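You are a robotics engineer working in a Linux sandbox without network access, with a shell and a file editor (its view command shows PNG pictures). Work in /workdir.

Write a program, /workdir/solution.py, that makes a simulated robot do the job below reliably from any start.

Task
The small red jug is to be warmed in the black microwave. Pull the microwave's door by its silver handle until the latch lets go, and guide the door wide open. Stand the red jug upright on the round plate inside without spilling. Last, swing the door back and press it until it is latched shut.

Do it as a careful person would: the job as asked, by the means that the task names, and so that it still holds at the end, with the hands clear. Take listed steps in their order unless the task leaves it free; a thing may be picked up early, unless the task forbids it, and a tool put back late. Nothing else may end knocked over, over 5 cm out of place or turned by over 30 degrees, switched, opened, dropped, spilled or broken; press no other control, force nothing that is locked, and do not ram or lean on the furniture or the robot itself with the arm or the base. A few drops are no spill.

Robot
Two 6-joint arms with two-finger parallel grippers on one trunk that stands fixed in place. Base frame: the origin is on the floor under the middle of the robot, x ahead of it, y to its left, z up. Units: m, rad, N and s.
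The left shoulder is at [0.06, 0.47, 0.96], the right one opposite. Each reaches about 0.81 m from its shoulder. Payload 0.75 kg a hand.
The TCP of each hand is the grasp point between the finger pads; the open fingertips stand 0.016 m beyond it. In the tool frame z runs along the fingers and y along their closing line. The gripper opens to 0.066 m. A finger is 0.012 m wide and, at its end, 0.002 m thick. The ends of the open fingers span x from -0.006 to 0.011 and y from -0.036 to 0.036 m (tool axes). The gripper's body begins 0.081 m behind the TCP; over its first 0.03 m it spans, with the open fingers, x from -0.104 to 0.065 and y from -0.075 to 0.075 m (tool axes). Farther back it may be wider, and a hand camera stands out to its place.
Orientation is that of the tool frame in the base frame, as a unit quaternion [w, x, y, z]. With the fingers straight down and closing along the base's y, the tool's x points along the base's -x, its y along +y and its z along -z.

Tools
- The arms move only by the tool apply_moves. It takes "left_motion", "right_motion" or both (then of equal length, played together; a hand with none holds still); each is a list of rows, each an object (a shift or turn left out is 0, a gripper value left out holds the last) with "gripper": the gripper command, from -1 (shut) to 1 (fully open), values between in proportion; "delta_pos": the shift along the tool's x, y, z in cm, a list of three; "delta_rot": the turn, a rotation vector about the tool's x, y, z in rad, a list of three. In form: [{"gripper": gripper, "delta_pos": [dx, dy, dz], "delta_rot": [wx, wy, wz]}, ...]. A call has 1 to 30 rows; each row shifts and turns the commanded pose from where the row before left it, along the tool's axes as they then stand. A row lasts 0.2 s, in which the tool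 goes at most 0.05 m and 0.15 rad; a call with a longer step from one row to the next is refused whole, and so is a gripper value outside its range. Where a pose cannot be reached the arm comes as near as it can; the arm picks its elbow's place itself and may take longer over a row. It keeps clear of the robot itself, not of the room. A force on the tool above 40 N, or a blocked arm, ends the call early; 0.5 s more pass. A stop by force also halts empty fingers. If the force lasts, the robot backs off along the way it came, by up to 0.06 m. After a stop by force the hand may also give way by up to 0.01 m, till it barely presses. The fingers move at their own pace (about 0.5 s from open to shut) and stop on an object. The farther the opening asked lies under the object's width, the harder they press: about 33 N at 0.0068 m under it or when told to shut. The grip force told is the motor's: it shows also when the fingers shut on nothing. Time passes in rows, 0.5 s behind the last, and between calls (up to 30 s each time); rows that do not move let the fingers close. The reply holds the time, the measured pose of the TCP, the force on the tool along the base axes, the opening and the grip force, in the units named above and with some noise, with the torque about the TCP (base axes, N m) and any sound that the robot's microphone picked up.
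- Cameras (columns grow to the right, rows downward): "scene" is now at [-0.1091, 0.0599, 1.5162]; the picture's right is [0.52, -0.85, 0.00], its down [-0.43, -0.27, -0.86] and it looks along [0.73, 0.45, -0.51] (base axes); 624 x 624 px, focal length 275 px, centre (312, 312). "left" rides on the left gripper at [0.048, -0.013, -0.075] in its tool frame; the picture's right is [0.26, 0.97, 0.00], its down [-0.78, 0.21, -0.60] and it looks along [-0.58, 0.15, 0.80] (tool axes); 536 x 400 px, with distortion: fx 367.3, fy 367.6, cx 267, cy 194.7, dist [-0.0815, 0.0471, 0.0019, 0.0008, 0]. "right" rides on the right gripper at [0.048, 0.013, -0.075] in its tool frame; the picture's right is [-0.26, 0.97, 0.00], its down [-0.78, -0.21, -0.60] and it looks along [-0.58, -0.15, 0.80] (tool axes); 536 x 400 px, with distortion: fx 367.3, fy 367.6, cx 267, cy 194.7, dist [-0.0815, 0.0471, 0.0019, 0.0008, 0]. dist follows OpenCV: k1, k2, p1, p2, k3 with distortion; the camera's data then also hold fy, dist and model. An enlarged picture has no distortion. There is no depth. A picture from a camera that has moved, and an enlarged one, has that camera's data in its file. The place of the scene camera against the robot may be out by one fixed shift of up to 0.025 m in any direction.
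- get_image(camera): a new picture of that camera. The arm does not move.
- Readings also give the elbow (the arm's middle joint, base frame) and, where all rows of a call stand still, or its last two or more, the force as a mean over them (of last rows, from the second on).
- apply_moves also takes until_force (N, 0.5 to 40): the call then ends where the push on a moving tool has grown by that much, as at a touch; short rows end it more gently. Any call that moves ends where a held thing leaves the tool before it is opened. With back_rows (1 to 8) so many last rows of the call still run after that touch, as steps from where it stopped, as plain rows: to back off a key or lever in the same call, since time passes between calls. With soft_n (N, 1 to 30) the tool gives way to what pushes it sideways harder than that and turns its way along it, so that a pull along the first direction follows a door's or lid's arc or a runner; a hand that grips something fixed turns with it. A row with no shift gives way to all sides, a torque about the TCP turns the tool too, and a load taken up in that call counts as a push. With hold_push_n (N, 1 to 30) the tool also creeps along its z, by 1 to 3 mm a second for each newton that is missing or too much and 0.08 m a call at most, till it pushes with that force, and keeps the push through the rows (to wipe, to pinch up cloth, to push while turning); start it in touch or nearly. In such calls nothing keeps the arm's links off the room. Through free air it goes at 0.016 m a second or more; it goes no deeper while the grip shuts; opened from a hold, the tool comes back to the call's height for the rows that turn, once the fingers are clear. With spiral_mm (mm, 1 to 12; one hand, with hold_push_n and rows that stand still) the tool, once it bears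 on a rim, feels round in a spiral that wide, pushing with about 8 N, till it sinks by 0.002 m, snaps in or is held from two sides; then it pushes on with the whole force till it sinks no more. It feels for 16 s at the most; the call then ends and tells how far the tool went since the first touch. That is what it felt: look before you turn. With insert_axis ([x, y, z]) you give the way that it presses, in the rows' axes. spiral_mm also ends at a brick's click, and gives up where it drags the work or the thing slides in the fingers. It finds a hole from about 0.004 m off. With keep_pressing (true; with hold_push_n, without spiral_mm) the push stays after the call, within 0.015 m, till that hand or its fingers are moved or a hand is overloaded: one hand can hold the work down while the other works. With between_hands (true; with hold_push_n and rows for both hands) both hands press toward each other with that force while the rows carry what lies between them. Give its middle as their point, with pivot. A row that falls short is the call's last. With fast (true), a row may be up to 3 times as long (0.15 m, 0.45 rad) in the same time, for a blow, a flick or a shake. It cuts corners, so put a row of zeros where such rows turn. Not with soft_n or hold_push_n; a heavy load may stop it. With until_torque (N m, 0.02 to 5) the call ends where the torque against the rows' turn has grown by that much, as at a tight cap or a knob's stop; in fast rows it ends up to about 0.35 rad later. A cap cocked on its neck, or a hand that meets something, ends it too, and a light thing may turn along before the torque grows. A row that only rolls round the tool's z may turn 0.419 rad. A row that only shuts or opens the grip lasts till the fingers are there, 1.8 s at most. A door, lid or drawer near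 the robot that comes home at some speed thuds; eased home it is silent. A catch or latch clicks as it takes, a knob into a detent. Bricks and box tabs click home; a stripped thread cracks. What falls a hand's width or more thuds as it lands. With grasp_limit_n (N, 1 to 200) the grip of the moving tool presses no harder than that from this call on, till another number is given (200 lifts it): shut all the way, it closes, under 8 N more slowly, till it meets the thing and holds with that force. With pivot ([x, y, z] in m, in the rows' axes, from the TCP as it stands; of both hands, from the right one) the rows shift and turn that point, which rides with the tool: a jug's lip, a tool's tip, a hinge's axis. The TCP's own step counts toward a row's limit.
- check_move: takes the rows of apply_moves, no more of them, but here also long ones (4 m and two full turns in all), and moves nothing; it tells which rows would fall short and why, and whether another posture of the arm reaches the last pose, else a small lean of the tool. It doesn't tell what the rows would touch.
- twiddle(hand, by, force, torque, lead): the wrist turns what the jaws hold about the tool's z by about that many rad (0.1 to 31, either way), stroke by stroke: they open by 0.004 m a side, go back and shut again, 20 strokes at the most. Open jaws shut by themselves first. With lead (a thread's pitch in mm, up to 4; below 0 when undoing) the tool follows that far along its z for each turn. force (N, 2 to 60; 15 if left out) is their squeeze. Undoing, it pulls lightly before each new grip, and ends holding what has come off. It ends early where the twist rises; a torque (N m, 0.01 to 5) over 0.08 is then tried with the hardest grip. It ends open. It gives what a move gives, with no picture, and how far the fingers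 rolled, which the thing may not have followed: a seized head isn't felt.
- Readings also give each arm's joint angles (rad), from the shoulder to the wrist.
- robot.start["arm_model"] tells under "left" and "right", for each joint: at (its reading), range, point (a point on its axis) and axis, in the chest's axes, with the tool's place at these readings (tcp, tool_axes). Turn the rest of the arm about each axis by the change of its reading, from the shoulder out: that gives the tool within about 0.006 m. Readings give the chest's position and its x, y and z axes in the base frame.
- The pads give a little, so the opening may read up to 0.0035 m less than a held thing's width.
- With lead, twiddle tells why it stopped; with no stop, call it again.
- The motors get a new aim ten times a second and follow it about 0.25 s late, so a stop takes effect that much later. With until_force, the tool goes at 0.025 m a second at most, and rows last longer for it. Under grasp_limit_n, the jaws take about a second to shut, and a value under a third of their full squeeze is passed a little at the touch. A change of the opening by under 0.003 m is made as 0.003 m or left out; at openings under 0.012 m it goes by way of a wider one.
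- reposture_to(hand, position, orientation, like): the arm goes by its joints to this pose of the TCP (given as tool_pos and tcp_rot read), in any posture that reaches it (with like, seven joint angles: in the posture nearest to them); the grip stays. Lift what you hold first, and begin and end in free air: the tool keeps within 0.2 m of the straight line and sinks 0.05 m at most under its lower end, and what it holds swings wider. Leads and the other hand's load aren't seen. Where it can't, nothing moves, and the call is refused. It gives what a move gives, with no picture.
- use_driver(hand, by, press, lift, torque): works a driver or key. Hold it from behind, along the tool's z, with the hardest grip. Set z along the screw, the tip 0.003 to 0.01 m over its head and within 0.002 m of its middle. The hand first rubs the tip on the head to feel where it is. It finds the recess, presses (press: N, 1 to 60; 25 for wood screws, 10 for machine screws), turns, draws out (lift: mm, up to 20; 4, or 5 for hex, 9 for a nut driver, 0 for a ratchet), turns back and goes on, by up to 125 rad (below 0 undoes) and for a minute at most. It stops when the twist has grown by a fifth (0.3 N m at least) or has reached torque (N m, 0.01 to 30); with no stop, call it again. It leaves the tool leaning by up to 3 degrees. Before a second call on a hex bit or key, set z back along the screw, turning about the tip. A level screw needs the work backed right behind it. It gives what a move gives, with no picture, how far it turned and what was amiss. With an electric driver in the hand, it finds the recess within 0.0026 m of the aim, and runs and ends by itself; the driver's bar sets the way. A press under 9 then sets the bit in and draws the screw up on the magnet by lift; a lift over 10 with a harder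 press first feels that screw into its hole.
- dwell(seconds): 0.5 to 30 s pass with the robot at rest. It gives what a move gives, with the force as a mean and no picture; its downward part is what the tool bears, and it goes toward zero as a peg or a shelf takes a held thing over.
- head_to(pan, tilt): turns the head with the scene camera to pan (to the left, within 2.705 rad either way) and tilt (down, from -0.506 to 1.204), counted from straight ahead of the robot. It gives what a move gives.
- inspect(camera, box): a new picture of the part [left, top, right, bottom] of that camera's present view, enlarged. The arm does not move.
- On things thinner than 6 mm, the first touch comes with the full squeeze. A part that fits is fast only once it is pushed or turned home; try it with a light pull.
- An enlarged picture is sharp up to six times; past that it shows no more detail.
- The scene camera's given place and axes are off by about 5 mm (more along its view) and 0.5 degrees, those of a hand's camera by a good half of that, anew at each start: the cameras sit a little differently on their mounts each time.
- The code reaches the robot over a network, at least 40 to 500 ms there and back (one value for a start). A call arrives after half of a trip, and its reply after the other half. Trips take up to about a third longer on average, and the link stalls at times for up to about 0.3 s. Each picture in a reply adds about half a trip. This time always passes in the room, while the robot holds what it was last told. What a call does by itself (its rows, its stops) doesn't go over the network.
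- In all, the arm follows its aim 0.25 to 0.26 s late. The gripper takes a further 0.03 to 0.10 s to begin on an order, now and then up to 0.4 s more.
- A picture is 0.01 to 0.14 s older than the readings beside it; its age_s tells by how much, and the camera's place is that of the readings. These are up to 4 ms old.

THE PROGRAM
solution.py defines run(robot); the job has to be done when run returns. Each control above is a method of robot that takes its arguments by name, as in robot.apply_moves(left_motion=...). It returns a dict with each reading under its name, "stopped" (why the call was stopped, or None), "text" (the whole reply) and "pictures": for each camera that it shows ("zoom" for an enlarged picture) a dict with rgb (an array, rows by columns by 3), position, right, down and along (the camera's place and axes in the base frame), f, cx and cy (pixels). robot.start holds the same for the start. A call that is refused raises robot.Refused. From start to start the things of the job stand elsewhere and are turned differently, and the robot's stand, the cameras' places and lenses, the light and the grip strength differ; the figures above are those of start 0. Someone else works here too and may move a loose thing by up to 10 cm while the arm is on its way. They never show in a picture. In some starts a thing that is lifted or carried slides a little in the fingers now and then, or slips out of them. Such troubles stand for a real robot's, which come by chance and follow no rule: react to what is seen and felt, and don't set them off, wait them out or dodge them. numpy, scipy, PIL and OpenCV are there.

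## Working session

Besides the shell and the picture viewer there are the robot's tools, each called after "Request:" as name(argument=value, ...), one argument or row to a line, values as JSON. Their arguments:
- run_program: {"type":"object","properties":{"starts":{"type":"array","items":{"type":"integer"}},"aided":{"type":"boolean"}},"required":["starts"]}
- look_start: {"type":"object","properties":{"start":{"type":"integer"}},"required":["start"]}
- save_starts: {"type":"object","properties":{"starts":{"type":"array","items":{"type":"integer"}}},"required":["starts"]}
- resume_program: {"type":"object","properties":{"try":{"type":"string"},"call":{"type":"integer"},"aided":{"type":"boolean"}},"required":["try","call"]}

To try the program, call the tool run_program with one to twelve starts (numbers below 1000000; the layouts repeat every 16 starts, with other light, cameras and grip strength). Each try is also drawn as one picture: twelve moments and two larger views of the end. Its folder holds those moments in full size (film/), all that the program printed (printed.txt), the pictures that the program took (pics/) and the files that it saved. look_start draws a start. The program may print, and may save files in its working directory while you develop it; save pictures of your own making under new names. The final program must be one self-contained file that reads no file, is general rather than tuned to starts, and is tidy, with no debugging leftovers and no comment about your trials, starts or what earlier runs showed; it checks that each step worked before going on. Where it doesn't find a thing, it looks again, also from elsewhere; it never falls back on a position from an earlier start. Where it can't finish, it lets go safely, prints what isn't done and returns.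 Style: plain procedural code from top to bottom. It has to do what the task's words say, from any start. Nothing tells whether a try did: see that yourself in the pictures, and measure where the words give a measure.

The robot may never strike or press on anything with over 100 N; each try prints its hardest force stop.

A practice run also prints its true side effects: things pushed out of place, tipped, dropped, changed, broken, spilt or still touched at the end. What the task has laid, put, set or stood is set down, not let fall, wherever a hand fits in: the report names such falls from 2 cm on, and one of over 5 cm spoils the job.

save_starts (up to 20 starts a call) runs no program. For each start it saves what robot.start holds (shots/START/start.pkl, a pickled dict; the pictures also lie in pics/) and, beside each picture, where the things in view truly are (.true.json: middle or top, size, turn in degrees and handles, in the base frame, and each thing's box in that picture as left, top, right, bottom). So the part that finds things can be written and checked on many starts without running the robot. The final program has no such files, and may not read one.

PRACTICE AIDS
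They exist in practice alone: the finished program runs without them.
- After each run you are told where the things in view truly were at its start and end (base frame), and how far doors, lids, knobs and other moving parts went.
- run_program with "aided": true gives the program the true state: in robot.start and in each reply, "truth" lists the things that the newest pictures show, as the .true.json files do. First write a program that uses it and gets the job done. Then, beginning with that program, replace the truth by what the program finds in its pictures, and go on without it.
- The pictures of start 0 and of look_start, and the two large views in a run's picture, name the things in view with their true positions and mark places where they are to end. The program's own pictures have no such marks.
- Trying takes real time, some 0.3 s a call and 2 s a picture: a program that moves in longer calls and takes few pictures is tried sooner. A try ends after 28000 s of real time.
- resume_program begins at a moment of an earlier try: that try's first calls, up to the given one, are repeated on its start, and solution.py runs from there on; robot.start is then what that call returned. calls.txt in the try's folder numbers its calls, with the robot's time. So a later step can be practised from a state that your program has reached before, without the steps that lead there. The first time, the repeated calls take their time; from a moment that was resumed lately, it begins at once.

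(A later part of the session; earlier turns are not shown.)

```bash
cd /workdir/dev/src; cat a_head.py b_arm.py c_room.py
```

```text
"""Open the microwave, stand the red jug on its plate and latch the door again.

Places are given in the oven's frame: the origin is on the floor under the door's hinge, x points
into the oven, y to its left and z up. A pose is a pair of the TCP's place and the tool's axes.
"""
from contextlib import suppress
from types import SimpleNamespace

import cv2
import numpy as np
from scipy.optimize import least_squares, minimize
from scipy.spatial.transform import Rotation

DEG = np.pi / 180
X, Y, Z = np.eye(3)
job = SimpleNamespace()


def require(holds, trouble):
    if not holds:
        raise RuntimeError(trouble)


def about(axis, angle):
    c, s = np.cos(angle), np.sin(angle)
    if axis == 'x':
        return np.array([[1, 0, 0], [0, c, -s], [0, s, c]])
    if axis == 'y':
        return np.array([[c, 0, s], [0, 1, 0], [-s, 0, c]])
    return np.array([[c, -s, 0], [s, c, 0], [0, 0, 1]])


def wrap(angle):
    return (angle + np.pi) % (2 * np.pi) - np.pi


def heading(yaw):
    return np.array([np.cos(yaw), np.sin(yaw), 0.0])


def turn_between(axes, other):
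    return Rotation.from_matrix(axes.T @ other).as_rotvec()


# ---------------------------------------------------------------- the arm's geometry

UPPER_ARM, FOREARM, HAND, ELBOW_SET = 0.3059, 0.3, 0.2, 0.1974
FINGERTIP = 0.016
LONGEST = 0.6045
JOINT_LOW = np.array([-2.95, -1.75, 0.3, -2.95, -1.75, -2.95])
JOINT_HIGH = np.array([2.95, 1.17, 3.0, 2.95, 2.12, 2.95])
LEVEL = np.array([[0.0, 0, 1], [0, 1, 0], [-1, 0, 0]])


def facing(yaw, pitch, roll=0.0):
    """Tool axes for fingers that point along yaw and downward by pitch."""
    return about('z', yaw) @ about('y', pitch) @ LEVEL @ about('z', roll)


def bearing(point):
    return np.arctan2(point[1] - job.shoulder[1], point[0] - job.shoulder[0])


def distance(point):
    return np.hypot(point[0] - job.shoulder[0], point[1] - job.shoulder[1])


def span(pose):
    """How far the wrist is from the shoulder."""
    return np.linalg.norm(pose[0] - HAND * pose[1][:, 2] - job.shoulder)


def links(q, shoulder):
    """The elbow, the wrist, and the axes of the waist, the rolled forearm and the tool."""
    waist = about('z', q[0])
    elbow = shoulder + UPPER_ARM * waist @ about('y', q[1] + ELBOW_SET - np.pi / 2)[:, 0]
    forearm = waist @ about('y', q[1] + q[2] - np.pi / 2) @ about('x', q[3])
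    tool = forearm @ about('y', q[4]) @ about('x', q[5]) @ LEVEL
    return elbow, elbow + FOREARM * forearm[:, 0], waist, forearm, tool


def pose_of(q, shoulder=None):
    _, wrist, _, _, tool = links(q, job.shoulder if shoulder is None else shoulder)
    return wrist + HAND * tool[:, 2], tool


def joints_for(pose, near, shoulder, damped):
    """Joint angles for a pose. Damped, the forearm is kept from spinning at a straight wrist."""
    place, axes = pose
    along = axes[:, 2]
    for _ in range(3 if damped else 1):
        wrist = place - HAND * along - shoulder
        far = np.clip(np.linalg.norm(wrist), 0.03, UPPER_ARM + FOREARM - 1e-4)
        rise = np.arctan2(wrist[2], np.hypot(wrist[0], wrist[1]))
        upper = rise + np.arccos((UPPER_ARM ** 2 + far ** 2 - FOREARM ** 2) / (2 * UPPER_ARM * far))
        fore = rise - np.arccos((FOREARM ** 2 + far ** 2 - UPPER_ARM ** 2) / (2 * FOREARM * far))
        waist = near[0] + wrap(np.arctan2(wrist[1], wrist[0]) - near[0])
        frame = about('z', waist) @ about('y', -fore)
        z = frame.T @ axes[:, 2]
        share = min(1.0, (z[1] ** 2 + z[2] ** 2) / 0.03) if damped else 1.0
        roll = near[3] + share * wrap(2 * (np.arctan2(z[1], -z[2]) - near[3])) / 2
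        if np.hypot(z[1], z[2]) < 1e-4:
            roll = near[3]
        pitch = np.arctan2(z[1] * np.sin(roll) - z[2] * np.cos(roll), z[0])
        frame = frame @ about('x', roll) @ about('y', pitch)
        along = frame[:, 0]
        if share == 1.0:
            break
    twist = np.arctan2(frame[:, 2] @ axes[:, 1], frame[:, 1] @ axes[:, 1])
    lift = np.pi / 2 - ELBOW_SET - upper
    return np.array([waist, lift, np.pi / 2 - lift - fore, roll, pitch, near[5] + wrap(twist - near[5])])


def solve(pose, near=None):
    """Joint angles that reach the pose, going on from near if it is given; None if there are none."""
    if span(pose) > LONGEST:
        return None
    q = joints_for(pose, job.offsets if near is None else near, job.shoulder, near is not None)
    return q if np.all((JOINT_LOW < q - job.offsets) & (q - job.offsets < JOINT_HIGH)) else None


def joint_path(start, poses):
    """Joint angles along straight lines through the poses; None where the arm can't follow."""
    path, (place, axes) = [start], pose_of(start)
    for end, end_axes in poses:
        turn = turn_between(axes, end_axes)
        count = int(max(np.linalg.norm(end - place) / 0.01, np.linalg.norm(turn) / 0.04)) + 1
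        for share in np.arange(1, count + 1) / count:
            pose = place + share * (end - place), axes @ Rotation.from_rotvec(share * turn).as_matrix()
            path.append(solve(pose, path[-1]))
            if path[-1] is None or np.abs(path[-1] - path[-2]).max() > 0.5:
                return None
        place, axes = end, end_axes
    return path


def joint_ramp(*stops):
    """Joint angles from stop to stop. The forearm rolls only while the wrist is bent."""
    path = [stops[0]]
    for start, end in zip(stops, stops[1:]):
        ramp = np.linspace(start, end, int(np.abs(end - start).max() / 0.025) + 2)[1:]
        bent = np.cumsum(np.clip(np.abs(ramp[:, 4]) - 0.25, 0.001, 0.3))
        ramp[:, 3::2] = start[3::2] + np.outer(bent / bent[-1], (end - start)[3::2])
        path.extend(ramp)
    return path


# ---------------------------------------------------------------- the room

COUNTER_TOP, OVEN_TOP = 0.86, 1.15
PLATE = np.array([0.194, -0.195, 0.912])
FURNITURE = np.array([[[-0.06, -2.5, 0.0], [0.6, 0.06, COUNTER_TOP]],       # sideboard
                      [[0.028, -0.4, 0.8], [0.4, 0.0, PLATE[2]]],           # the oven's floor
                      [[0.028, -0.4, 1.127], [0.4, 0.0, OVEN_TOP]],         # roof
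                      [[0.028, -0.025, 0.8], [0.4, 0.0, OVEN_TOP]],         # left wall
                      [[0.0, -0.489, 0.8], [0.4, -0.368, OVEN_TOP]],        # right wall
                      [[-0.02, -0.452, 0.995], [0.0, -0.41, 1.04]],         # dial
                      [[0.04, -0.95, 0.8], [0.4, -0.58, 1.12]],             # rice cooker
                      [[0.2, -2.5, 1.42], [0.6, 0.1, 2.0]]])                # shelves
DOOR = np.array([[[0.0, -0.374, 0.872], [0.028, 0.0, OVEN_TOP]],            # leaf
                 [[-0.045, -0.354, 0.915], [0.0, -0.34, 1.105]]])           # handle
NOWHERE = np.zeros((2, 3))
PLATFORM = np.array([[[-1.0, -0.75, 0.0], [0.21, 0.75, 0.83]]])             # in the base frame
FOOT = np.array([[[-0.06, -0.06, -0.15], [0.06, 0.06, 0.08]]])              # round the shoulder
HAND_BALLS = np.array([[0.0, -0.06, -0.096, 0.023], [0.0, 0.0, -0.1, 0.032], [0.0, 0.06, -0.096, 0.023],
                       [0.046, -0.01, -0.082, 0.019], [0.046, 0.01, -0.082, 0.019],
                       [-0.077, 0.0, -0.112, 0.03], [-0.042, 0.0, -0.135, 0.022],
                       [0.0, 0.0, -0.15, 0.035], [0.0, 0.0, -0.2, 0.04]])
FINGER_BALLS = np.array([[0.002, 0.002, 0.01, 0.006], [0.0, 0.007, -0.012, 0.009],
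                         [0.0, 0.012, -0.036, 0.014], [0.0, 0.016, -0.062, 0.018]])


def balls(q, opening):
    """Centres and radii of balls that cover the arm; those of the two fingers come first."""
    elbow, wrist, waist, _, tool = links(q, job.shoulder)
    upper_arm = 0.3 * waist @ about('y', q[1])[:, 2]
    finger = FINGER_BALLS + [0, opening / 2, 0, 0]
    hand = np.vstack([finger, finger * [1, -1, 1, 1], HAND_BALLS, job.load])
    share = np.linspace(0, 1, 7)[:, None]
    centres = np.vstack([wrist + (hand[:, :3] + HAND * Z) @ tool.T, elbow + share * (wrist - elbow),
                         job.shoulder + share[2:] * upper_arm])
    return centres, np.r_[hand[:, 3], 0.045, [0.035] * 6, [0.025] * 4, 0.04]


def gap(points, boxes):
    beyond = np.maximum(boxes[:, 0] - points[:, None], points[:, None] - boxes[:, 1])
    return (np.linalg.norm(np.maximum(beyond, 0), axis=2) + np.minimum(beyond.max(2), 0)).min(1)


def clearance(q, opening=0.066, door=DOOR, angle=None, jug=True):
    centres, radii = balls(q, opening)
    drawer = [[-0.09 - job.drawer, -0.45, 0.68], [0.0, -0.01, 0.815]]
    gaps = np.minimum.reduce([gap(centres, np.array([*FURNITURE, drawer, job.jug_box if jug else NOWHERE])),
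                              gap(centres @ about('z', -(job.door if angle is None else angle)), door),
                              gap((centres - job.shoulder) @ job.base_axes + job.read_shoulder, PLATFORM)])
    own_foot = gap(centres[:-12] - job.shoulder, FOOT) - radii[:-12]
    return min((gaps - radii).min(), own_foot.min())


def route(goal):
    """The shortest of many joint paths to the goal that keeps clear of the room."""
    start, dice = job.q, np.random.default_rng(0)
    need = min(0.025, clearance(start) - 0.004, clearance(goal) - 0.004)
    weight = np.array([1.5, 1.5, 1.0, 0.3, 0.6, 0.2])

    def posture(like):
        return like * [1, 0, 0, 1, 0, 1] + dice.uniform([-0.4, -1.0, 0.7, 0, 0.3, 0], [0.4, 0.4, 2.4, 0, 2.0, 0])

    ways = [[start, goal]] + [[start, posture((start + goal) / 2), goal] for _ in range(150)]
    ways += [[start, posture(start), posture(goal), goal] for _ in range(600)]
    for way in sorted(ways, key=lambda stops: np.linalg.norm(np.diff(stops, axis=0) * weight, axis=1).sum()):
        path = joint_ramp(*way)
        if all(clearance(q) > need for q in path[::9] + path):
            return path
    require(False, 'there is no free way for the arm')
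```

```bash
cd /workdir/dev/src; cat d_move.py e_see.py f_oven.py
```

```text
# ---------------------------------------------------------------- moving

def read_pose(reply):
    w, x, y, z = reply[job.hand + '_tcp_rot']
    return np.array(reply[job.hand + '_tool_pos']), Rotation.from_quat([x, y, z, w]).as_matrix()


def read_joints():
    """The joint angles as the motors read them, sharpened by the steadier reading of the pose."""
    mirror = -1 if job.hand == 'left' else 1
    rough = np.delete(job.reply[job.hand + '_joint angles'], 2) * [mirror, 1, 1, mirror, 1, mirror]
    return joints_for(read_pose(job.reply), rough, job.read_shoulder, True)


def true_pose():
    return pose_of(read_joints() + job.offsets)


def holds(narrowest, widest):
    return narrowest < job.reply[job.hand + '_width'] < widest


def start_afresh():
    """Rows go on from the commanded pose, which isn't told. Set it to where the hand is."""
    job.aim, job.q, job.slip = read_pose(job.reply), read_joints() + job.offsets, np.zeros(6)
    pose = {'position': job.reply[job.hand + '_tool_pos'], 'orientation': job.reply[job.hand + '_tcp_rot']}
    with suppress(job.robot.Refused):
        job.reply = job.robot.reposture_to(hand=job.hand, like=job.reply[job.hand + '_joint angles'], **pose)
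        trace('afresh', job.reply['stopped'], width(), read_joints() + job.offsets - job.q)


def send(rows):
    """One call of the arm. False if it was cut short."""
    job.reply = job.robot.apply_moves(**{job.hand + '_motion': rows})
    job.heard += ''.join(line for line in job.reply['text'].splitlines() if line.startswith('heard'))
    job.stopped = job.reply['stopped']
    if job.stopped or 'out of reach' in job.reply['text']:
        trace('cut', job.reply['stopped'], [l for l in job.reply['text'].splitlines() if 'reach' in l or 'stop' in l], len(rows), job.q, read_joints() + job.offsets)
        start_afresh()
        return False
    record()
    return True


def friction_lead(q):
    """How far the command has to lie from q for the joints to stand there, by how they last moved."""
    lever = distance(links(q, job.shoulder)[1])
    friction = np.array([0.15, 0.44 + 1.5 * lever, 0.43, 0.2, 0.2, 0.2])
    sag = np.array([0, 3.2 * lever - 0.5, 0.3, 0, 0, 0])
    return (job.slip * friction - sag) * DEG + ((1 + job.slip) * job.trim[0] + (1 - job.slip) * job.trim[1]) / 2


def rows_along(path, pace):
    """The rows that take the command along a joint path, pace metres a row and finer at a straight wrist."""
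    steps = []
    for before, q in zip(path, path[1:]):
        job.slip = np.clip(job.slip + (q - before) / 0.003, -1, 1)
        steps.append(q - job.offsets + friction_lead(q))
    poses = [pose_of(q, job.read_shoulder) for q in steps]
    rows, last = [], joints_for(job.aim, path[0] - job.offsets, job.read_shoulder, True)

    def size(k):
        turning = 0.05 if last[4] * steps[k][4] < 0.01 else 0.25
        return max(np.linalg.norm(poses[k][0] - job.aim[0]) / pace, np.abs(steps[k] - last)[:3].max() / turning,
                   np.linalg.norm(turn_between(job.aim[1], poses[k][1])) / min(0.14, 4 * pace),
                   np.abs(steps[k] - last)[3:].max() / 0.25)

    for k, (place, axes) in enumerate(poses):
        if k + 1 < len(poses) and size(k + 1) <= 1:
            continue
        count = int(size(k)) + 1
        shift, turn = (place - job.aim[0]) / count, turn_between(job.aim[1], axes) / count
        for part in range(count):
            now = job.aim[1] @ Rotation.from_rotvec(part * turn).as_matrix()
            rows.append({'delta_pos': (100 * shift @ now).tolist(), 'delta_rot': turn.tolist()})
        job.aim, last = (place, axes), steps[k]
    return rows


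def follow(path, pace=0.03, opening=None):
    """Drive along a joint path, taking it up again where the arm falls short. False if the arm was stopped."""
    for _ in range(3):
        rows, job.q = rows_along(path, pace), path[-1]
        if opening is not None:
            rows[0]['gripper'] = opening / 0.033 - 1
        if all(send(rows[k:k + 30]) for k in range(0, len(rows), 30)):
            return True
        if job.stopped:
            break
        ahead = min(np.abs(np.array(path) - job.q)[:, [0, 1, 2, 4]].sum(1).argmin() + 6, len(path) - 1)
        path = joint_ramp(job.q, path[ahead]) + path[ahead + 1:]
    return False


def settle(within=0.0015):
    """Trim the command until the hand stands where the last move meant it to. False if it is held up."""
    place, axes = pose_of(job.q)
    for attempt in range(8):
        now, now_axes = true_pose()
        miss = max(np.linalg.norm(now - place), np.linalg.norm(turn_between(now_axes, axes)) / 6)
        if miss < within + 0.0004 * attempt:
            trace('settle', attempt, 1000 * miss, np.degrees(job.trim).round(2).tolist())
            return True
        error = job.q - read_joints() - job.offsets
        error += error[3] * max(1 - 2 * abs(job.q[4]), 0) * np.array([0, 0, 0, -1, 0, 1])
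        shares = np.array([1 + job.slip, 1 - job.slip]) / 2
        job.trim = np.clip(job.trim + shares * np.clip(error, -0.012, 0.012), -0.025, 0.025)
        job.slip = np.where(np.abs(error) > 0.001, np.sign(error), job.slip)
        if not follow([job.q, job.q], 0.008):
            break
    trace('unsettled', attempt, 1000 * miss, np.degrees(job.trim).round(2).tolist())
    job.trim = np.zeros((2, 6))
    return False


def travel(pose, opening=None):
    """Go to a pose through free air."""
    goal = solve(pose)
    require(goal is not None, 'a pose is out of reach')
    require(any(follow(route(goal), 0.04, opening) for _ in range(3)), 'the arm was stopped on its way')


def glide(*poses, pace=0.02, opening=None):
    """Go along straight lines through the poses. False if the arm was stopped."""
    path = joint_path(job.q, poses)
    if path is None:
        stops = [q for q in map(solve, poses) if q is not None]
        require(stops, 'a pose is out of reach')
        trace('no line', job.q, stops[0], stops[-1])
        path = joint_ramp(job.q, *stops)
    return follow(path, pace, opening)


def reach(*poses, **options):
    return glide(*poses, **options) and settle()


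def carry(poses, pace):
    """Glide through the poses from the nearest one on, and once more if the arm is stopped but has lost nothing."""
    for _ in range(2):
        nearest = np.argmin([np.linalg.norm(place - pose_of(job.q)[0]) for place, _ in poses])
        if glide(*poses[nearest:], pace=pace):
            return True
        if holds(-1.0, 0.003):
            break
    return False


def touch_down(pose, above):
    """Lower the hand, from that far above the pose, till it follows no more.

    The higher it stalls, the farther the command goes on before that is taken for a touch.
    """
    glide(moved(pose, above * Z), pace=0.01)
    for height in np.arange(above, -0.011, -0.003) - 0.003:
        before = true_pose()[0][2] - pose[0][2]
        glide(moved(pose, height * Z), pace=0.004)
        now = true_pose()[0][2] - pose[0][2]
        trace('down', 1000 * height, 1000 * (true_pose()[0] - pose[0]), job.reply[job.hand + '_ft_force'])
        if before - now < 0.001 and now - height > 0.0025 + np.clip(now, 0, 0.012):
            break


def hold(points, radii):
    """Count balls round these points as part of the hand."""
    place, axes = true_pose()
    job.load = np.c_[(np.reshape(points, (-1, 3)) - place) @ axes, radii]


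def grip(opening):
    send([{'gripper': opening / 0.033 - 1}])


def shut_on(narrowest, widest):
    grip(0.0)
    return holds(narrowest, widest)


def let_go(opening):
    """Stop pressing or pulling, and open the fingers. Gives the hand's pose."""
    job.q, job.slip = read_joints() + job.offsets, np.zeros(6)
    follow([job.q, job.q])
    grip(opening)
    hold([], [])
    return pose_of(job.q)


def moved(pose, shift):
    return pose[0] + shift, pose[1]


def backed(pose, length):
    return moved(pose, -length * pose[1][:, 2])


def in_plane(place, pitch):
    """The pose at a place with the fingers pointing straight away from the shoulder."""
    return place, facing(bearing(place), pitch)


def plane_line(places, pitch):
    return [in_plane(place, pitch) for start, end in zip(places, places[1:])
            for place in np.linspace(start, end, int(np.linalg.norm(end - start) / 0.02) + 2)[1:]]


# ---------------------------------------------------------------- pictures

def project(cam, points):
    d = np.asarray(points, float) - cam['position']
    depth = np.maximum(d @ cam['along'], 1e-3)
    x, y = d @ cam['right'] / depth, d @ cam['down'] / depth
    if 'dist' in cam:
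        k1, k2, p1, p2, _ = cam['dist']
        r2 = np.minimum(x * x + y * y, 2.0)
        gain = 1 + k1 * r2 + k2 * r2 * r2
        x, y = (x * gain + 2 * p1 * x * y + p2 * (r2 + 2 * x * x),
                y * gain + 2 * p2 * x * y + p1 * (r2 + 2 * y * y))
    return np.stack([cam['cx'] + cam['f'] * x, cam['cy'] + cam.get('fy', cam['f']) * y], -1)


def point_at(cam, pixel, height):
    ray = cam['along'] + ((pixel[0] - cam['cx']) * cam['right'] + (pixel[1] - cam['cy']) * cam['down']) / cam['f']
    return cam['position'] + ray * (height - cam['position'][2]) / ray[2]


def carried(cam, shift, turn):
    axes = {key: turn @ cam[key] for key in ('right', 'down', 'along')}
    return {**cam, **axes, 'position': turn @ cam['position'] + shift}


def nudged(cam, change):
    turn = Rotation.from_rotvec(change[3:]).as_matrix()
    return carried(cam, cam['position'] - turn @ cam['position'] + change[:3], turn)


def relative(cam, pose):
    return carried(cam, -pose[0] @ pose[1], pose[1].T)


def frame_between(cam, same):
    """The shift and turn that carry a camera to where the other one is."""
    turn = sum(np.outer(same[key], cam[key]) for key in ('right', 'down', 'along'))
    return same['position'] - turn @ cam['position'], turn


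def hand_picture():
    """A picture of the hand's camera, with the joint readings it was taken at and its true place."""
    cam = job.robot.get_image(camera=job.hand)['pictures'][job.hand]
    q = joints_for(frame_between(job.mount, cam), read_joints(), job.read_shoulder, True)
    return {**cam, 'q': q, **carried(job.lens, *pose_of(q + job.offsets)), 'rgb': cam['rgb']}


def scene_zoom(cam, point, half):
    """The scene camera's enlarged picture round a point, which is given in cam's frame."""
    u, v = np.clip(project(cam, point), half, np.array(cam['rgb'].shape[1::-1]) - half).astype(int).tolist()
    return job.robot.inspect(camera='scene', box=[u - half, v - half, u + half, v + half])['pictures']['zoom']


def oven_zoom(point, half):
    return carried(scene_zoom(job.scene, point, half), *job.scene_frame)


def flat_view(cam, centre, across, down, half_size):
    """The picture of a plane, one pixel for each step across and down. Also, what of it is in view."""
    a, b = np.meshgrid(*(np.arange(-half, half + 1) for half in half_size))
    pixels = (project(cam, centre + a[..., None] * across + b[..., None] * down) - 0.5).astype(np.float32)
    inside = np.all((pixels > 0) & (pixels < np.array(cam['rgb'].shape[1::-1]) - 1), axis=2)
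    return cv2.remap(cam['rgb'], pixels, None, cv2.INTER_LINEAR, None, cv2.BORDER_REPLICATE), inside


def peak(score):
    """The best score, and its place from the middle to a fraction of a pixel."""
    row, col = np.unravel_index(np.argmax(score), score.shape)
    if not (0 < row < score.shape[0] - 1 and 0 < col < score.shape[1] - 1):
        return -1.0, np.zeros(2)
    near = np.array([score[row, col - 1:col + 2], score[row - 1:row + 2, col]])
    fraction = 0.5 * (near[:, 0] - near[:, 2]) / np.minimum(near @ [1, -2, 1], -1e-9)
    return score[row, col], fraction + [col - score.shape[1] // 2, row - score.shape[0] // 2]


def edge_directions(picture):
    smooth = cv2.GaussianBlur(picture.astype(np.float32), (0, 0), 1.0)
    gx, gy = (np.atleast_3d(cv2.Sobel(smooth, -1, *order)) / 8 for order in ((1, 0), (0, 1)))
    strength = (gx * gx + gy * gy).mean(2, keepdims=True)
    return np.dstack([(gx * gx - gy * gy).mean(2), (2 * gx * gy).mean(2)]) / (strength + 4)


def find_outline(cam, outline, centre, across, down, reach, turns=(0.0,)):
    """Where a line drawing (in mm, along across and down) fits the edges best: score, place, turn."""
    half = np.abs(outline).max(0).astype(int) * 2 + 4
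    stencil = np.zeros((*(2 * half[::-1] + 1), 2), np.float32)
    for start, end in zip(2 * outline + half, 2 * outline[1:] + half):
        angle = 2 * np.arctan2(*(end - start)[::-1])
        cv2.line(stencil, np.rint(start).astype(int), np.rint(end).astype(int), (-np.cos(angle), -np.sin(angle)))
    length = np.linalg.norm(stencil, axis=2).sum()
    stencil, found = cv2.GaussianBlur(stencil, (0, 0), 1.0), []
    for turn in turns:
        steps = 0.0005 * about('z', -turn)[:2, :2] @ [across, down]
        picture, inside = flat_view(cam, centre, *steps, half + 2 * np.array(reach))
        score, at = peak(cv2.matchTemplate(edge_directions(picture) * inside[..., None], stencil, cv2.TM_CCORR))
        found.append((score / length, centre + at @ steps, turn))
    return max(found, key=lambda fit: fit[0])


# ---------------------------------------------------------------- where the oven and the hand truly are

MARKS = {'clock': np.array([0, -0.4297, 1.1091]), 'time': np.array([0, -0.4312, 1.0684]),
         'keys': np.array([0, -0.4308, 0.9302]), 'logo': np.array([0, -0.1794, 0.8972])}
# Places of the TCP with yaw, pitch and roll in degrees, from which the hand's camera sees the lettering.
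VIEWS = [(-0.23, -0.43, 1.02, 5, 35, 0), (-0.28, -0.36, 1.04, -10, 45, 0), (-0.16, -0.18, 1.08, -50, 60, 0),
         (-0.14, -0.54, 0.97, 40, 30, 0), (-0.2, -0.54, 1.21, 15, 25, -80), (-0.16, -0.35, 1.04, -30, 45, 0),
         (-0.14, -0.44, 1.1, 5, 60, 0), (-0.14, -0.35, 0.93, -40, 10, 0), (-0.2, -0.34, 1.13, 5, 70, 40),
         (-0.24, -0.16, 1.04, 10, 15, 80), (-0.23, -0.44, 0.98, 35, 30, 40), (-0.12, -0.44, 1.06, 45, 30, 40),
         (-0.23, -0.33, 0.93, -45, 25, -40)]
# How far off the six joints, the shoulder's place and the camera's mount are likely to be.
LIKELY = np.r_[np.radians([3, 0.4, 0.5, 2, 1.5, 1.5]), 0.015, 0.015, 0.002, [0.004] * 3, [0.005] * 3]


def lettering(name):
    """The look of a mark on the oven's front, a pixel to the millimetre."""
    half_w, half_h = {'clock': (36, 15), 'time': (18, 10), 'keys': (38, 9), 'logo': (40, 11)}[name]
    x, y = np.meshgrid(np.arange(-half_w, half_w + 1.0), np.arange(-half_h, half_h + 1.0))

    def bar(at, w, h):
        return np.clip(w + 0.5 - abs(x - at), 0, 1) * np.clip(h + 0.5 - abs(y), 0, 1)

    zeros = sum((np.hypot((x - at) / 7.5, y / 11) < 1) * (np.hypot((x - at) / 3, y / 7.5) > 1) for at in (-22, 7, 23))
    ink = {'clock': zeros + bar(-7.5, 2, 8) * (abs(y) > 2), 'time': bar(0, 9.5, 3),
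           'keys': bar(-22, 6.5, 2) + bar(22, 9, 2.5), 'logo': bar(0, 32, 4)}[name]
    return cv2.GaussianBlur(ink.astype(np.float32), (0, 0), 1.2)


def find_mark(cam, name, reach):
    """The pixel at which a mark shows, or None."""
    ink = lettering(name)
    half = np.array(ink.shape[::-1]) // 2
    picture, _ = flat_view(cam, MARKS[name], -0.001 * Y, -0.001 * Z, half + reach)
    white = cv2.GaussianBlur(picture.min(2).astype(np.float32), (0, 0), 1.2)
    grain = np.random.default_rng(0).normal(0, 2, white.shape).astype(np.float32)
    score, at = peak(cv2.matchTemplate(white + grain, ink, cv2.TM_CCOEFF_NORMED))
    place = MARKS[name] - 0.001 * np.array([0, *at])
    whole = flat_view(cam, place, -0.001 * Y, -0.001 * Z, half - 3)[1].all()
    return project(cam, place) if whole and score > (0.85 if name == 'logo' else 0.75) else None


def mark_misses(cam, seen):
    places = np.array([MARKS[name] for name in seen])
    grain = np.hypot(0.0005 * cam['f'] / np.linalg.norm(places - cam['position'], axis=1), 0.4)
    return ((project(cam, places) - list(seen.values())) / grain[:, None]).ravel()


def find_marks(cam, likely):
    """The marks that a picture shows, the camera's place as they tell it, and how badly they agree."""
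    fitted, seen, cost = cam, {}, np.inf
    for name, reach in (('clock', 70), ('time', 7), ('keys', 25), ('logo', 35), *((name, 4) for name in MARKS)):
        seen[name] = find_mark(fitted, name, reach)
        if seen[name] is None:
            del seen[name]
        if 'clock' not in seen:
            return {}, cam, np.inf
        fit = least_squares(lambda x: np.r_[mark_misses(nudged(cam, x * likely), seen), x], np.zeros(6))
        fitted, cost = nudged(cam, fit.x * likely), fit.cost
    return seen, fitted, cost


def spot_oven(scene):
    """The shift and turn from the scene camera's given frame to the oven's, found by its lit clock."""
    red, green, blue = cv2.split(scene['rgb'].astype(np.float32))
    dark_round = cv2.blur((scene['rgb'].max(2) < 110).astype(np.float32), (31, 31))
    glow = cv2.GaussianBlur(np.maximum(np.minimum(green, blue) - red, 0) * (blue > 150), (0, 0), 4) * dark_round ** 2
    for _ in range(3):
        pixel = cv2.minMaxLoc(glow)[3]
        cv2.circle(glow, pixel, 30, 0, -1)
        clock = point_at(scene, pixel, MARKS['clock'][2])
        zoom, fits = scene_zoom(scene, clock - 0.08 * Z, 125), []
        for yaw in np.arctan2(clock[1], clock[0]) + np.arange(-50, 51, 10) * DEG:
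            cam = carried(zoom, MARKS['clock'] - about('z', -yaw) @ clock, about('z', -yaw))
            seen, fitted, cost = find_marks(cam, np.array([0.1, 0.1, 0.012, 0.008, 0.008, 0.15]))
            if len(seen) >= 3 and 'logo' in seen and cost < 25:
                fits.append((cost - 25 * len(seen), frame_between(zoom, fitted)))
        if fits:
            return min(fits, key=lambda fit: fit[0])[1]
    return None


def take_arm(hand):
    job.hand = hand
    job.read_shoulder = np.array([0.06, 0.47 if hand == 'left' else -0.47, 0.96])
    job.shoulder, job.offsets, job.trim = job.read_shoulder, np.zeros(6), np.zeros((2, 6))
    job.lens = job.mount = relative({**job.robot.start['pictures'][hand], 'rgb': None}, read_pose(job.robot.start))
    start_afresh()


def find_oven():
    """Fold both arms out of the view, find the oven and take the arm that is nearer to it."""
    for hand, waist in (('left', 1.2), ('right', -1.2)):
        take_arm(hand)
        folded = np.array([waist, -0.4, 1.3, 0, 1.9, 0])
        follow(joint_ramp(job.q, np.r_[job.q[0], folded[1:]], folded), 0.04, 0.066)
    pan, tilt = job.reply['head pan, tilt']
    for turn, nod in ((0, 0), (0.25, 0.1), (-0.25, 0.1), (0.9, 0), (-0.9, 0)):
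        job.robot.head_to(pan=pan + turn, tilt=tilt + nod)
        scene = job.robot.get_image(camera='scene')['pictures']['scene']
        job.scene_frame = spot_oven(scene)
        if job.scene_frame is not None:
            break
    require(job.scene_frame is not None, "the microwave wasn't found")
    shift, turn = job.scene_frame
    job.scene = carried(scene, shift, turn)
    take_arm('left' if (MARKS['logo'] - shift) @ turn[:, 1] > 0 else 'right')
    job.offsets[0] = np.arctan2(turn[1, 0], turn[0, 0])
    job.base_axes = about('z', job.offsets[0])
    job.shoulder = np.r_[(turn @ job.read_shoulder + shift)[:2], job.read_shoulder[2]]
    job.q += job.offsets


def find_fingertips(cam):
    """Pairs of the open fingers' tips, in the tool's axes, and the pixels at which they show."""
    cam, tips = {**job.mount, 'rgb': cam['rgb']}, []
    for side in (-1, 1):
        tip = np.array([0.0025, 0.033 * side, FINGERTIP])
        slant = abs(tip[1] - cam['position'][1]) / 0.065
        score, place, _ = find_outline(cam, np.array([[11, -2], [0.5, -5], [0, 5], [9 * slant, 14]]),
                                       tip, side * Y, -X, (10, 10))
        if score > 0.6:
            tips.append((tip, project(cam, place)))
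    return tips


def calibrate():
    """Fit the errors of the joints and of the hand's camera to its views of the fingers and the oven."""
    first, views, tips, errors = np.r_[job.offsets, job.shoulder, np.zeros(6)], [], [], np.zeros(15)

    def misses(errors):
        offsets, shoulder, change = np.split(first + errors * LIKELY, [6, 9])
        lens = nudged(job.mount, change)
        return np.concatenate([mark_misses(carried(lens, *pose_of(q + offsets, shoulder)), seen) for q, seen in views]
                              + [(project(lens, tip) - pixel) / 1.2 for tip, pixel in tips] + [errors])

    for *place, yaw, pitch, roll in VIEWS:
        pose = np.array(place), facing(yaw * DEG, pitch * DEG, roll * DEG)
        q = solve(pose)
        if len(views) == 6 or q is None or abs(q[4]) < 0.35 or abs(q[3]) > 1.25 or clearance(q) < 0.04:
            continue
        follow(route(q), 0.04)
        cam = hand_picture()
        seen, _, cost = find_marks(cam, np.array([0.015] * 3 + [0.04] * 3))
        trace('view', place, list(seen), cost, cam=cam, seen=seen)
        if len(seen) < 2 or cost > 15:
            continue
        views.append((cam['q'], seen))
        errors = adopt(first, least_squares(misses, errors).x)
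    require(len(views) >= 3, "the hand's camera didn't see the microwave's front")
    for yaw, pitch in ((0, 20), (-20, 15), (20, 25)):
        yaw = bearing([0.3, -0.3]) + yaw * DEG
        place = job.shoulder + 0.45 * heading(yaw) + 0.36 * Z
        travel((place, facing(yaw, pitch * DEG)))
        cam = hand_picture()
        tips += find_fingertips(cam)
        trace('tips', len(tips), cam=cam)
        if len({tip[1] for tip, _ in tips}) == 2:
            break
    fit = least_squares(misses, errors, loss='soft_l1', f_scale=2)
    adopt(first, fit.x)
    trace('calibrated', fit.cost, np.degrees(fit.x[:6] * LIKELY[:6]), job.shoulder, fit.x[9:] * LIKELY[9:], fit.fun.round(1))
    require(len(tips) >= 2 and fit.cost < 100, "the pictures of the hand's camera don't agree")


def adopt(first, errors):
    offsets, job.shoulder, change = np.split(first + errors * LIKELY, [6, 9])
    job.q, job.offsets, job.lens = job.q + offsets - job.offsets, offsets, nudged(job.mount, change)
    return errors
```

```bash
cd /workdir/dev/src; cat g_door.py h_findjug.py i_carry.py
```

```text
# ---------------------------------------------------------------- the door

HANDLE, HANDLE_WIDTH = np.array([-0.038, -0.347, 1.04]), (0.007, 0.02)


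def handle_pose(angle, swing=None):
    """The hand on the handle. It may roll round the bar, from one slant to the door to another."""
    wide, pitch, first, last = swing or job.swing
    return about('z', -angle) @ HANDLE, facing(first + (last - first) * angle / wide - angle, pitch)


def door_arc(start, end):
    return [handle_pose(angle) for angle in np.linspace(start, end, int(abs(end - start) / (3 * DEG)) + 2)]


def swing_is_free(swing):
    q = solve(backed(handle_pose(0, swing), 0.05))
    for angle in np.linspace(0, swing[0], 13):
        path = None if q is None else joint_path(q, [handle_pose(angle, swing)])
        if path is None or abs(path[-1][4]) < 0.3 or clearance(path[-1], 0.012, DOOR[:1], angle) < 0.003:
            return False
        q = path[-1]
    return joint_path(q, [backed(handle_pose(swing[0], swing), 0.05)]) is not None


def plan_swing():
    slants = sorted(((first, last) for first in range(-30, 41, 10) for last in range(first, 101, 10)),
                    key=lambda pair: abs(pair[0] - 20) + abs(pair[1] - 40))
    for wide in (92, 86, 80):
        for pitch in (45, 30, 15):
            for first, last in slants:
                swing = tuple(np.radians([wide, pitch, first, last]))
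                if swing_is_free(swing):
                    return swing
    require(False, "the arm can't follow the door")


def take_handle():
    pose = handle_pose(job.door)
    travel(backed(pose, 0.05), 0.045)
    caught = settle(0.003) and reach(pose, pace=0.012) and shut_on(*HANDLE_WIDTH)
    trace('handle', job.door / DEG, width(), true_pose()[0] - pose[0])
    return caught


def leave_handle():
    if holds(*HANDLE_WIDTH):
        job.door = max(door_angle(), 0.0)
    glide(backed(let_go(0.035), 0.055), pace=0.012)


def door_angle():
    place = true_pose()[0]
    return wrap(np.arctan2(HANDLE[1], HANDLE[0]) - np.arctan2(place[1], place[0]))


def open_door():
    """Pull the handle till the latch lets go, more briskly where it is stiff, and guide the door open."""
    job.swing = plan_swing()
    trace('swing', np.degrees(job.swing))
    for pace in (0.005, 0.01, 0.015, 0.015):
        if take_handle():
            if job.door < 3 * DEG:
                glide(*door_arc(job.door, 10 * DEG), pace=pace)
                trace('pulled', door_angle() / DEG, width(), job.heard, job.reply[job.hand + '_ft_force'])
            if holds(*HANDLE_WIDTH) and door_angle() > 3 * DEG:
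                glide(*door_arc(max(door_angle(), 10 * DEG), job.swing[0]), pace=0.018)
            trace('swung', door_angle() / DEG, width(), job.heard, job.reply[job.hand + '_ft_force'], true_pose()[0] - handle_pose(door_angle())[0])
        leave_handle()
        if job.door > job.swing[0] - 5 * DEG:
            return
    require(False, "the door didn't open")


def shut_door():
    """Swing the door back and press it till its latch clicks, with a run-up where it is stiff."""
    for pace, depths in ((0.004, np.arange(0, 0.03, 0.004)), (0.01, [0.02]), (0.015, [0.03])):
        job.heard = ''
        if take_handle():
            glide(*door_arc(job.door, 7 * DEG), pace=0.018)
            for depth in depths:
                arc = door_arc(7 * DEG, 0) if depth == depths[0] else []
                free = glide(*arc, moved(handle_pose(0), depth * X), pace=pace)
                trace('press', depth, door_angle() / DEG, width(), job.heard, job.reply[job.hand + '_ft_force'])
                if 'click' in job.heard or not free:
                    break
        leave_handle()
        if 'click' in job.heard and job.door < 2 * DEG:
            return
    require(False, "the door didn't latch")


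# ---------------------------------------------------------------- seeing the jug

JUG_RADIUS, JUG_HEIGHT = 0.026, 0.065
# The middle line of its handle: how far out from the jug's axis, and how high.
JUG_HANDLE = np.array([[0.025, 0.056], [0.049, 0.056], [0.057, 0.052], [0.06, 0.044], [0.06, 0.032],
                       [0.057, 0.024], [0.049, 0.0205], [0.025, 0.0205]])


def jug_edges(from_above):
    """Points of the red body's outline with outward normals, along a view, across it and up."""
    edges = [[0, side * np.interp(z, [0, 0.025], [0.0235, JUG_RADIUS]), z, 0, side, 0]
             for side in (-1, 1) for z in np.linspace(0.004, 0.05, 12)]
    for angle in np.linspace(-1, 1, 7):
        edges.append([*(-0.0235 * heading(angle)), 0, 0, -1])
        edges.append([*(-JUG_RADIUS * heading(angle) + 0.062 * Z), 0, 0, 1])
        if from_above:
            edges.append([*(JUG_RADIUS * heading(angle) + JUG_HEIGHT * Z), 0, 0, 1])
    return np.hsplit(np.array(edges), 2)


def redness(picture):
    red, green, _ = cv2.split(picture.astype(np.float32))
    return np.clip((red - green) / (red + green + 40) / 0.25, 0, 1)


def view_axes(cam, feet):
    ray = (feet - cam['position']) * [1, 1, 0]
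    far = np.linalg.norm(ray, axis=-1, keepdims=True)
    across = np.cross(Z, ray / far) / np.sqrt(1 - np.minimum(JUG_RADIUS / far, 0.8) ** 2)
    return np.stack([ray / far, across, np.broadcast_to(Z, ray.shape)], -2)


def fit_jug(cam, guess, reach):
    """The middle of the jug's foot, within reach of the guess and at its height; None if it isn't there."""
    points, normals = jug_edges(cam['position'][2] - guess[2] > 0.2)
    colour = cam['rgb'].astype(np.float32) / 255
    # Its mirror image in the oven's top is as red as the jug, but darker.
    layers = np.dstack([redness(cam['rgb']) * np.clip(0.4 + 3 * (colour[..., 0] - colour[..., 1]), 0, 1), colour])
    scale = cam['f'] / np.linalg.norm(guess - cam['position'])
    for step in (0.004, 0.002, 0.0006)[reach < 0.02:]:
        shifts = np.mgrid[-3 * reach:3 * reach:2 * step, -reach:reach:step, 0:1].reshape(3, -1).T
        feet = guess + shifts[np.hypot(*shifts.T[:2]) < max(reach, 0.025)] @ view_axes(cam, guess)
        smooth = cv2.GaussianBlur(layers, (0, 0), max(0.6 * step * scale, 0.8))
        pixels = np.array([project(cam, feet[:, None] + (points + side * step * normals) @ view_axes(cam, feet)) - 0.5
                           for side in (-1, 1)], np.float32)
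        inner, outer = (cv2.remap(smooth, spots, None, cv2.INTER_LINEAR) for spots in pixels)
        shown = np.all((pixels > 0) & (pixels < np.array(smooth.shape[1::-1]) - 1), axis=(0, 3))
        weight = shown / np.maximum(shown.sum(1, keepdims=True), len(points) / 2)
        score = ((inner - outer)[..., 0] * weight).sum(1)
        if step == 0.002 and score.max() < 0.2:
            return None
        if step < 0.004:
            score = 0.3 * score + (np.sqrt(np.linalg.norm((inner - outer)[..., 1:], axis=2)) * weight).sum(1)
        guess, reach = feet[score.argmax()], 3 * step
    return guess


def body_points(foot, margin):
    return np.array([foot + (JUG_RADIUS + margin) * heading(angle) + z * Z
                     for angle in np.arange(24) * 15 * DEG for z in (0, 0.062 + 3 * margin)])


def handle_scores(cam, foot, yaws):
    """For each yaw, how much red beside the body the handle would explain."""
    along, across, _ = view_axes(cam, foot)
    middle, far = foot + 0.035 * Z, (foot - cam['position']) @ along
    picture, inside = flat_view(cam, middle, 0.0005 * across, -0.0005 * Z, (160, 110))

    def drawn(points):
        rays = points - cam['position']
        flat = cam['position'] + rays * far / (rays @ along)[:, None] - middle
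        return np.rint(np.c_[flat @ across, -flat[:, 2]] / 0.0005 + [160, 110]).astype(np.int32)

    gain = (redness(picture) - 0.45) * inside
    cv2.fillConvexPoly(gain, cv2.convexHull(drawn(body_points(foot, 0.0015))), 0)
    scores = []
    for yaw in yaws:
        line = drawn(foot + JUG_HANDLE @ [heading(yaw), Z])
        thickness = int(19 * far / (far + 0.05 * heading(yaw) @ along))
        scores.append(gain[cv2.polylines(np.zeros(gain.shape, np.uint8), [line], False, 1, thickness) > 0].sum())
    return np.array(scores) / 1000


def jug_likeness(foot, yaw):
    """How well, from 0 to 1, the red in the hand's picture covers a jug that stands there."""
    cam, handle = hand_picture(), foot + JUG_HANDLE @ [heading(yaw), Z]
    scale = cam['f'] / ((handle.mean(0) - cam['position']) @ cam['along'])
    shape = np.zeros(cam['rgb'].shape[:2], np.uint8)
    cv2.fillConvexPoly(shape, cv2.convexHull(project(cam, body_points(foot, 0.0)).astype(np.int32)), 1)
    cv2.polylines(shape, [project(cam, handle).astype(np.int32)], False, 1, int(0.0095 * scale))
    red = (redness(cam['rgb']) > 0.5) & (cv2.distanceTransform(1 - shape, cv2.DIST_L2, 3) < 0.025 * scale)
    trace('like', (red & shape).sum() / max((red | shape).sum(), 1), cam=cam, foot=foot, yaw=yaw)
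    return (red & shape).sum() / max((red | shape).sum(), 1)


def in_sight(foot):
    """Whether the arm keeps out of the scene camera's view of a jug that stands there."""
    centres, radii = balls(job.q, 0.066)
    ray, offsets = foot + 0.03 * Z - job.scene['position'], centres - job.scene['position']
    share = offsets @ ray / (ray @ ray)
    return np.all(np.linalg.norm(offsets - np.outer(share, ray), axis=1) > radii + 0.045 * share)


def find_jug():
    """The scene camera's picture of the oven's top, and the foot of the jug on it."""
    middle = np.array([0.17, -0.26, OVEN_TOP])
    half = int(0.32 * job.scene['f'] / np.linalg.norm(middle - job.scene['position']))
    outward = 1 if job.hand == 'left' else -1
    for aside in (0.0, 0.3, 0.7, -0.7):
        if aside:
            travel(in_plane(job.shoulder + 0.3 * heading(bearing(middle) + outward * aside) + 0.32 * Z, 24 * DEG))
        cam = oven_zoom(middle + 0.03 * Z, half)
        foot = fit_jug(cam, middle, 0.27)
        trace('jug', foot, foot is not None and in_sight(foot), cam=cam)
        if foot is not None and in_sight(foot):
            job.jug_box = [foot - [0.07, 0.07, 0.0], foot + [0.07, 0.07, JUG_HEIGHT]]
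            return cam, foot
    require(False, "the jug wasn't found")


def jug_ahead(foot, leeway):
    """The hand's picture, and the foot set right to the side by it; None if the jug isn't within the leeway."""
    cam = hand_picture()
    seen, (along, across, _) = fit_jug(cam, foot, leeway), view_axes(cam, foot)
    far = (foot - cam['position']) @ along
    trace('ahead', None if seen is None else view_axes(cam, foot) @ (seen - foot), cam=cam, foot=foot)
    if seen is None or abs((seen - foot) @ across) > leeway or abs((seen - foot) @ along) > leeway + 0.06 * far:
        return cam, None
    return cam, foot + (seen - foot) @ across * across


def look_at_jug():
    """The jug's foot and the yaw of its handle, as both cameras see them. A hidden handle is looked for from the side."""
    yaws = np.arange(0, 360, 3) * DEG
    for _ in range(4):
        scene, foot = find_jug()
        back = max(0.15, distance(foot) - 0.6)
        travel(in_plane(foot - back * heading(bearing(foot)) + 0.09 * Z, 28 * DEG), 0.066)
        cam, seen = jug_ahead(foot, 0.012)
        if seen is None:
            continue
        scores = handle_scores(scene, foot, yaws) + handle_scores(cam, seen, yaws)
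        yaw = bearing(foot) + (-30 if job.hand == 'left' else 30) * DEG
        aslant = foot - (back + 0.04) * heading(yaw) + 0.1 * Z, facing(yaw, 28 * DEG)
        trace('yaw', scores.max(), yaws[scores.argmax()] / DEG)
        if scores.max() < 1.5 and distance(foot) < 0.74 and solve(aslant) is not None:
            travel(aslant)
            cam, again = jug_ahead(seen, 0.012)
            scores += handle_scores(cam, seen if again is None else again, yaws)
            trace('yaw', scores.max(), yaws[scores.argmax()] / DEG)
        return seen, yaws[scores.argmax()]
    require(False, "the jug wasn't seen by both cameras")


# ---------------------------------------------------------------- carrying the jug

# How high on the jug to grip, the pitch, and the angles of its handle to the fingers that this allows.
GRASPS = ((0.04, 21, ((0, 105), (157, 180))), (0.047, 15, ((0, 45), (157, 180))))
# It is carried with one finger through its handle and the other under its spout, both this far past its axis.
HOOK_HEIGHT, HOOK_PITCH, HOOK_DEPTH = 0.04, 21 * DEG, 0.008
JUG_WIDTH = 0.04, 0.058


def lifted(pose):
    return moved(backed(pose, 0.008), 0.01 * Z)


def raised(pose):
    """The pose at the height for carrying, drawn back only as far as the arm's reach asks for."""
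    top = moved(pose, 0.03 * Z)
    while span(top) > 0.595:
        top = moved(top, -0.002 * heading(bearing(top[0])))
    return top


def can_grasp(pose):
    q = solve(lifted(pose))
    path = None if q is None else joint_path(q, [pose, backed(pose, 0.1)])
    if path is None or any(clearance(q, jug=False) < 0.0 for q in path[::4]):
        return False
    return abs(q[3]) < 0.1 or min(q[4] for q in path) > 0.25


def hook_pose(foot, yaw):
    return backed((foot + HOOK_HEIGHT * Z, facing(yaw, HOOK_PITCH)), -HOOK_DEPTH)


def plan_hook(foot, yaw):
    """The hand's pose with a finger through the handle; None if the arm can't take it."""
    side = np.copysign(1, wrap(yaw - bearing(foot)))
    for angle in (85, 80, 90, 76, 94):
        pose = hook_pose(foot, yaw - side * angle * DEG)
        if abs(wrap(yaw - side * angle * DEG - bearing(foot))) < 42 * DEG and span(pose) < 0.595 and can_grasp(pose):
            return pose
    return None


def plan_turn(foot, yaw):
    """A grasp on the jug's body, and the pose that leaves it near the oven's edge with its handle to the side."""
    goal = foot - max(foot[0] - 0.072, 0.0) / np.cos(bearing(foot)) * heading(bearing(foot))
    goal[1] = np.clip(goal[1], -0.42, -0.08)
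    found, turns = [], np.arange(-42, 43, 3)
    for height, pitch, spans in GRASPS:
        starts, ends = ([(turn, (at + height * Z, facing(bearing(at) + turn * DEG, pitch * DEG))) for turn in turns]
                        for at in (foot, goal))
        ends = [(turn, pose) for turn, pose in ends if span(pose) < 0.595 and can_grasp(pose)]
        for turn, pose in starts:
            angle = wrap(yaw - bearing(foot) - turn * DEG) / DEG
            if any(low <= abs(angle) <= high for low, high in spans) and can_grasp(pose):
                hindrance = np.interp(abs(angle), [20, 45, 105, 157, 175], [0, 10, 40, 25, 10]) + 21 - pitch
                for last, end in ends:
                    left_over = abs(abs(wrap((angle + last) * DEG)) / DEG - 85)
                    found.append((hindrance + 0.01 * (turn ** 2 + last ** 2) + 0.03 * left_over ** 2, pose, end))
    return min(found, key=lambda plan: plan[0])[1:] if found else None


def grip_jug(foot, yaw, pose, likeness):
    """Grip the jug. False, with the hand open and clear, if it has moved or wasn't caught."""
    travel(backed(pose, 0.11), 0.066)
    settle(0.003)
    if jug_likeness(foot, yaw) < likeness:
        return False
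    reach(backed(pose, 0.05), pace=0.015)
    if jug_likeness(foot, yaw) > likeness and glide(pose, pace=0.008):
        settle()
        trace('at jug', true_pose()[0] - pose[0], cam=hand_picture())
        hold([foot + 0.055 * Z, foot + 0.045 * heading(yaw) + 0.055 * Z], [0.03, 0.022])
        if shut_on(*JUG_WIDTH):
            return True
    leave_jug()
    return False


def leave_jug():
    glide(backed(let_go(0.066), 0.11), pace=0.01)


def turn_jug(pose, end):
    """Shift and turn the gripped jug just above the oven's top, and let go of it."""
    if carry([moved(lifted(pose), -0.004 * Z), moved(end, 0.006 * Z)], 0.01):
        touch_down(end, 0.003)
    trace('turned', width(), true_pose()[0] - end[0], cam=hand_picture())
    leave_jug()


def plan_carry(pose):
    """A spot on the plate, the way to the oven's mouth and the way in; None if there is no free way."""
    start, low = raised(pose)[0], PLATE[2] + pose[0][2] - OVEN_TOP + 0.014
    drawn = start - 0.06 * heading(bearing(start))
    middle = PLATE - 0.025 * heading(bearing(PLATE))
    for shift in sorted(np.mgrid[-0.04:0.001:0.02, -0.06:0.061:0.02, 0:1].reshape(3, -1).T, key=np.linalg.norm):
        end = np.r_[(middle + shift)[:2], low]
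        for side in PLATE[1] + np.array([0, 0.03, -0.03, 0.06, -0.06]):
            mouth, inner = np.array([-0.075, side, low + 0.02]), end - 0.075 * heading(bearing(end))
            to_mouth = [lifted(pose), raised(pose), in_plane(drawn, HOOK_PITCH)]
            to_mouth += plane_line([drawn, np.r_[mouth[:2], start[2]], mouth], HOOK_PITCH)
            way_in = plane_line([mouth, inner - 0.04 * heading(bearing(end)) + 0.008 * Z, inner, end], HOOK_PITCH)
            path = joint_path(job.q, to_mouth + way_in)
            if path is not None and all(clearance(q, 0.052, jug=False) > 0.009 for q in path[:16:-3]):
                return middle + shift, to_mouth, way_in
    return None


def put_jug_in(pose):
    """Carry the gripped jug to the plate and stand it there. False if it had to go back to the pose, or was lost."""
    plan = plan_carry(pose)
    spot, to_mouth, way_in = plan or (None, [], [])
    trace('carry', spot, to_mouth[-1:])
    if plan and carry(to_mouth[:2], 0.006) and carry(to_mouth[1:], 0.018) and holds(*JUG_WIDTH):
        job.jug_box = NOWHERE
        settle(0.003)
        trace('mouth', width(), true_pose()[0] - to_mouth[-1][0], cam=hand_picture())
        if carry(way_in, 0.012) and holds(*JUG_WIDTH):
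            trace('inside', width(), true_pose()[0] - way_in[-1][0], cam=hand_picture())
            touch_down(in_plane(spot + (pose[0][2] - OVEN_TOP) * Z, HOOK_PITCH), 0.012)
            rest = let_go(0.066)
            trace('released', true_pose()[0] - spot - (pose[0][2] - OVEN_TOP) * Z, cam=hand_picture())
            way_out = [step for step in way_in[::-1] if distance(step[0]) < distance(spot) - 0.074]
            glide(backed(rest, 0.035), way_out[0], pace=0.012)
            foot = np.r_[backed(rest, HOOK_DEPTH)[0][:2], PLATE[2]]
            seen = any(jug_ahead(foot, leeway)[1] is not None for leeway in (0.018, 0.05))
            carry(way_out + to_mouth[-1:], 0.02)
            require(seen, "the jug isn't seen standing on the plate")
            return True
    if holds(*JUG_WIDTH) and plan:
        carry(way_in[::-1] + to_mouth[::-1], 0.012)
        touch_down(pose, 0.009)
    leave_jug()
    require(plan, 'the arm has no free way to the plate')
    return False
```

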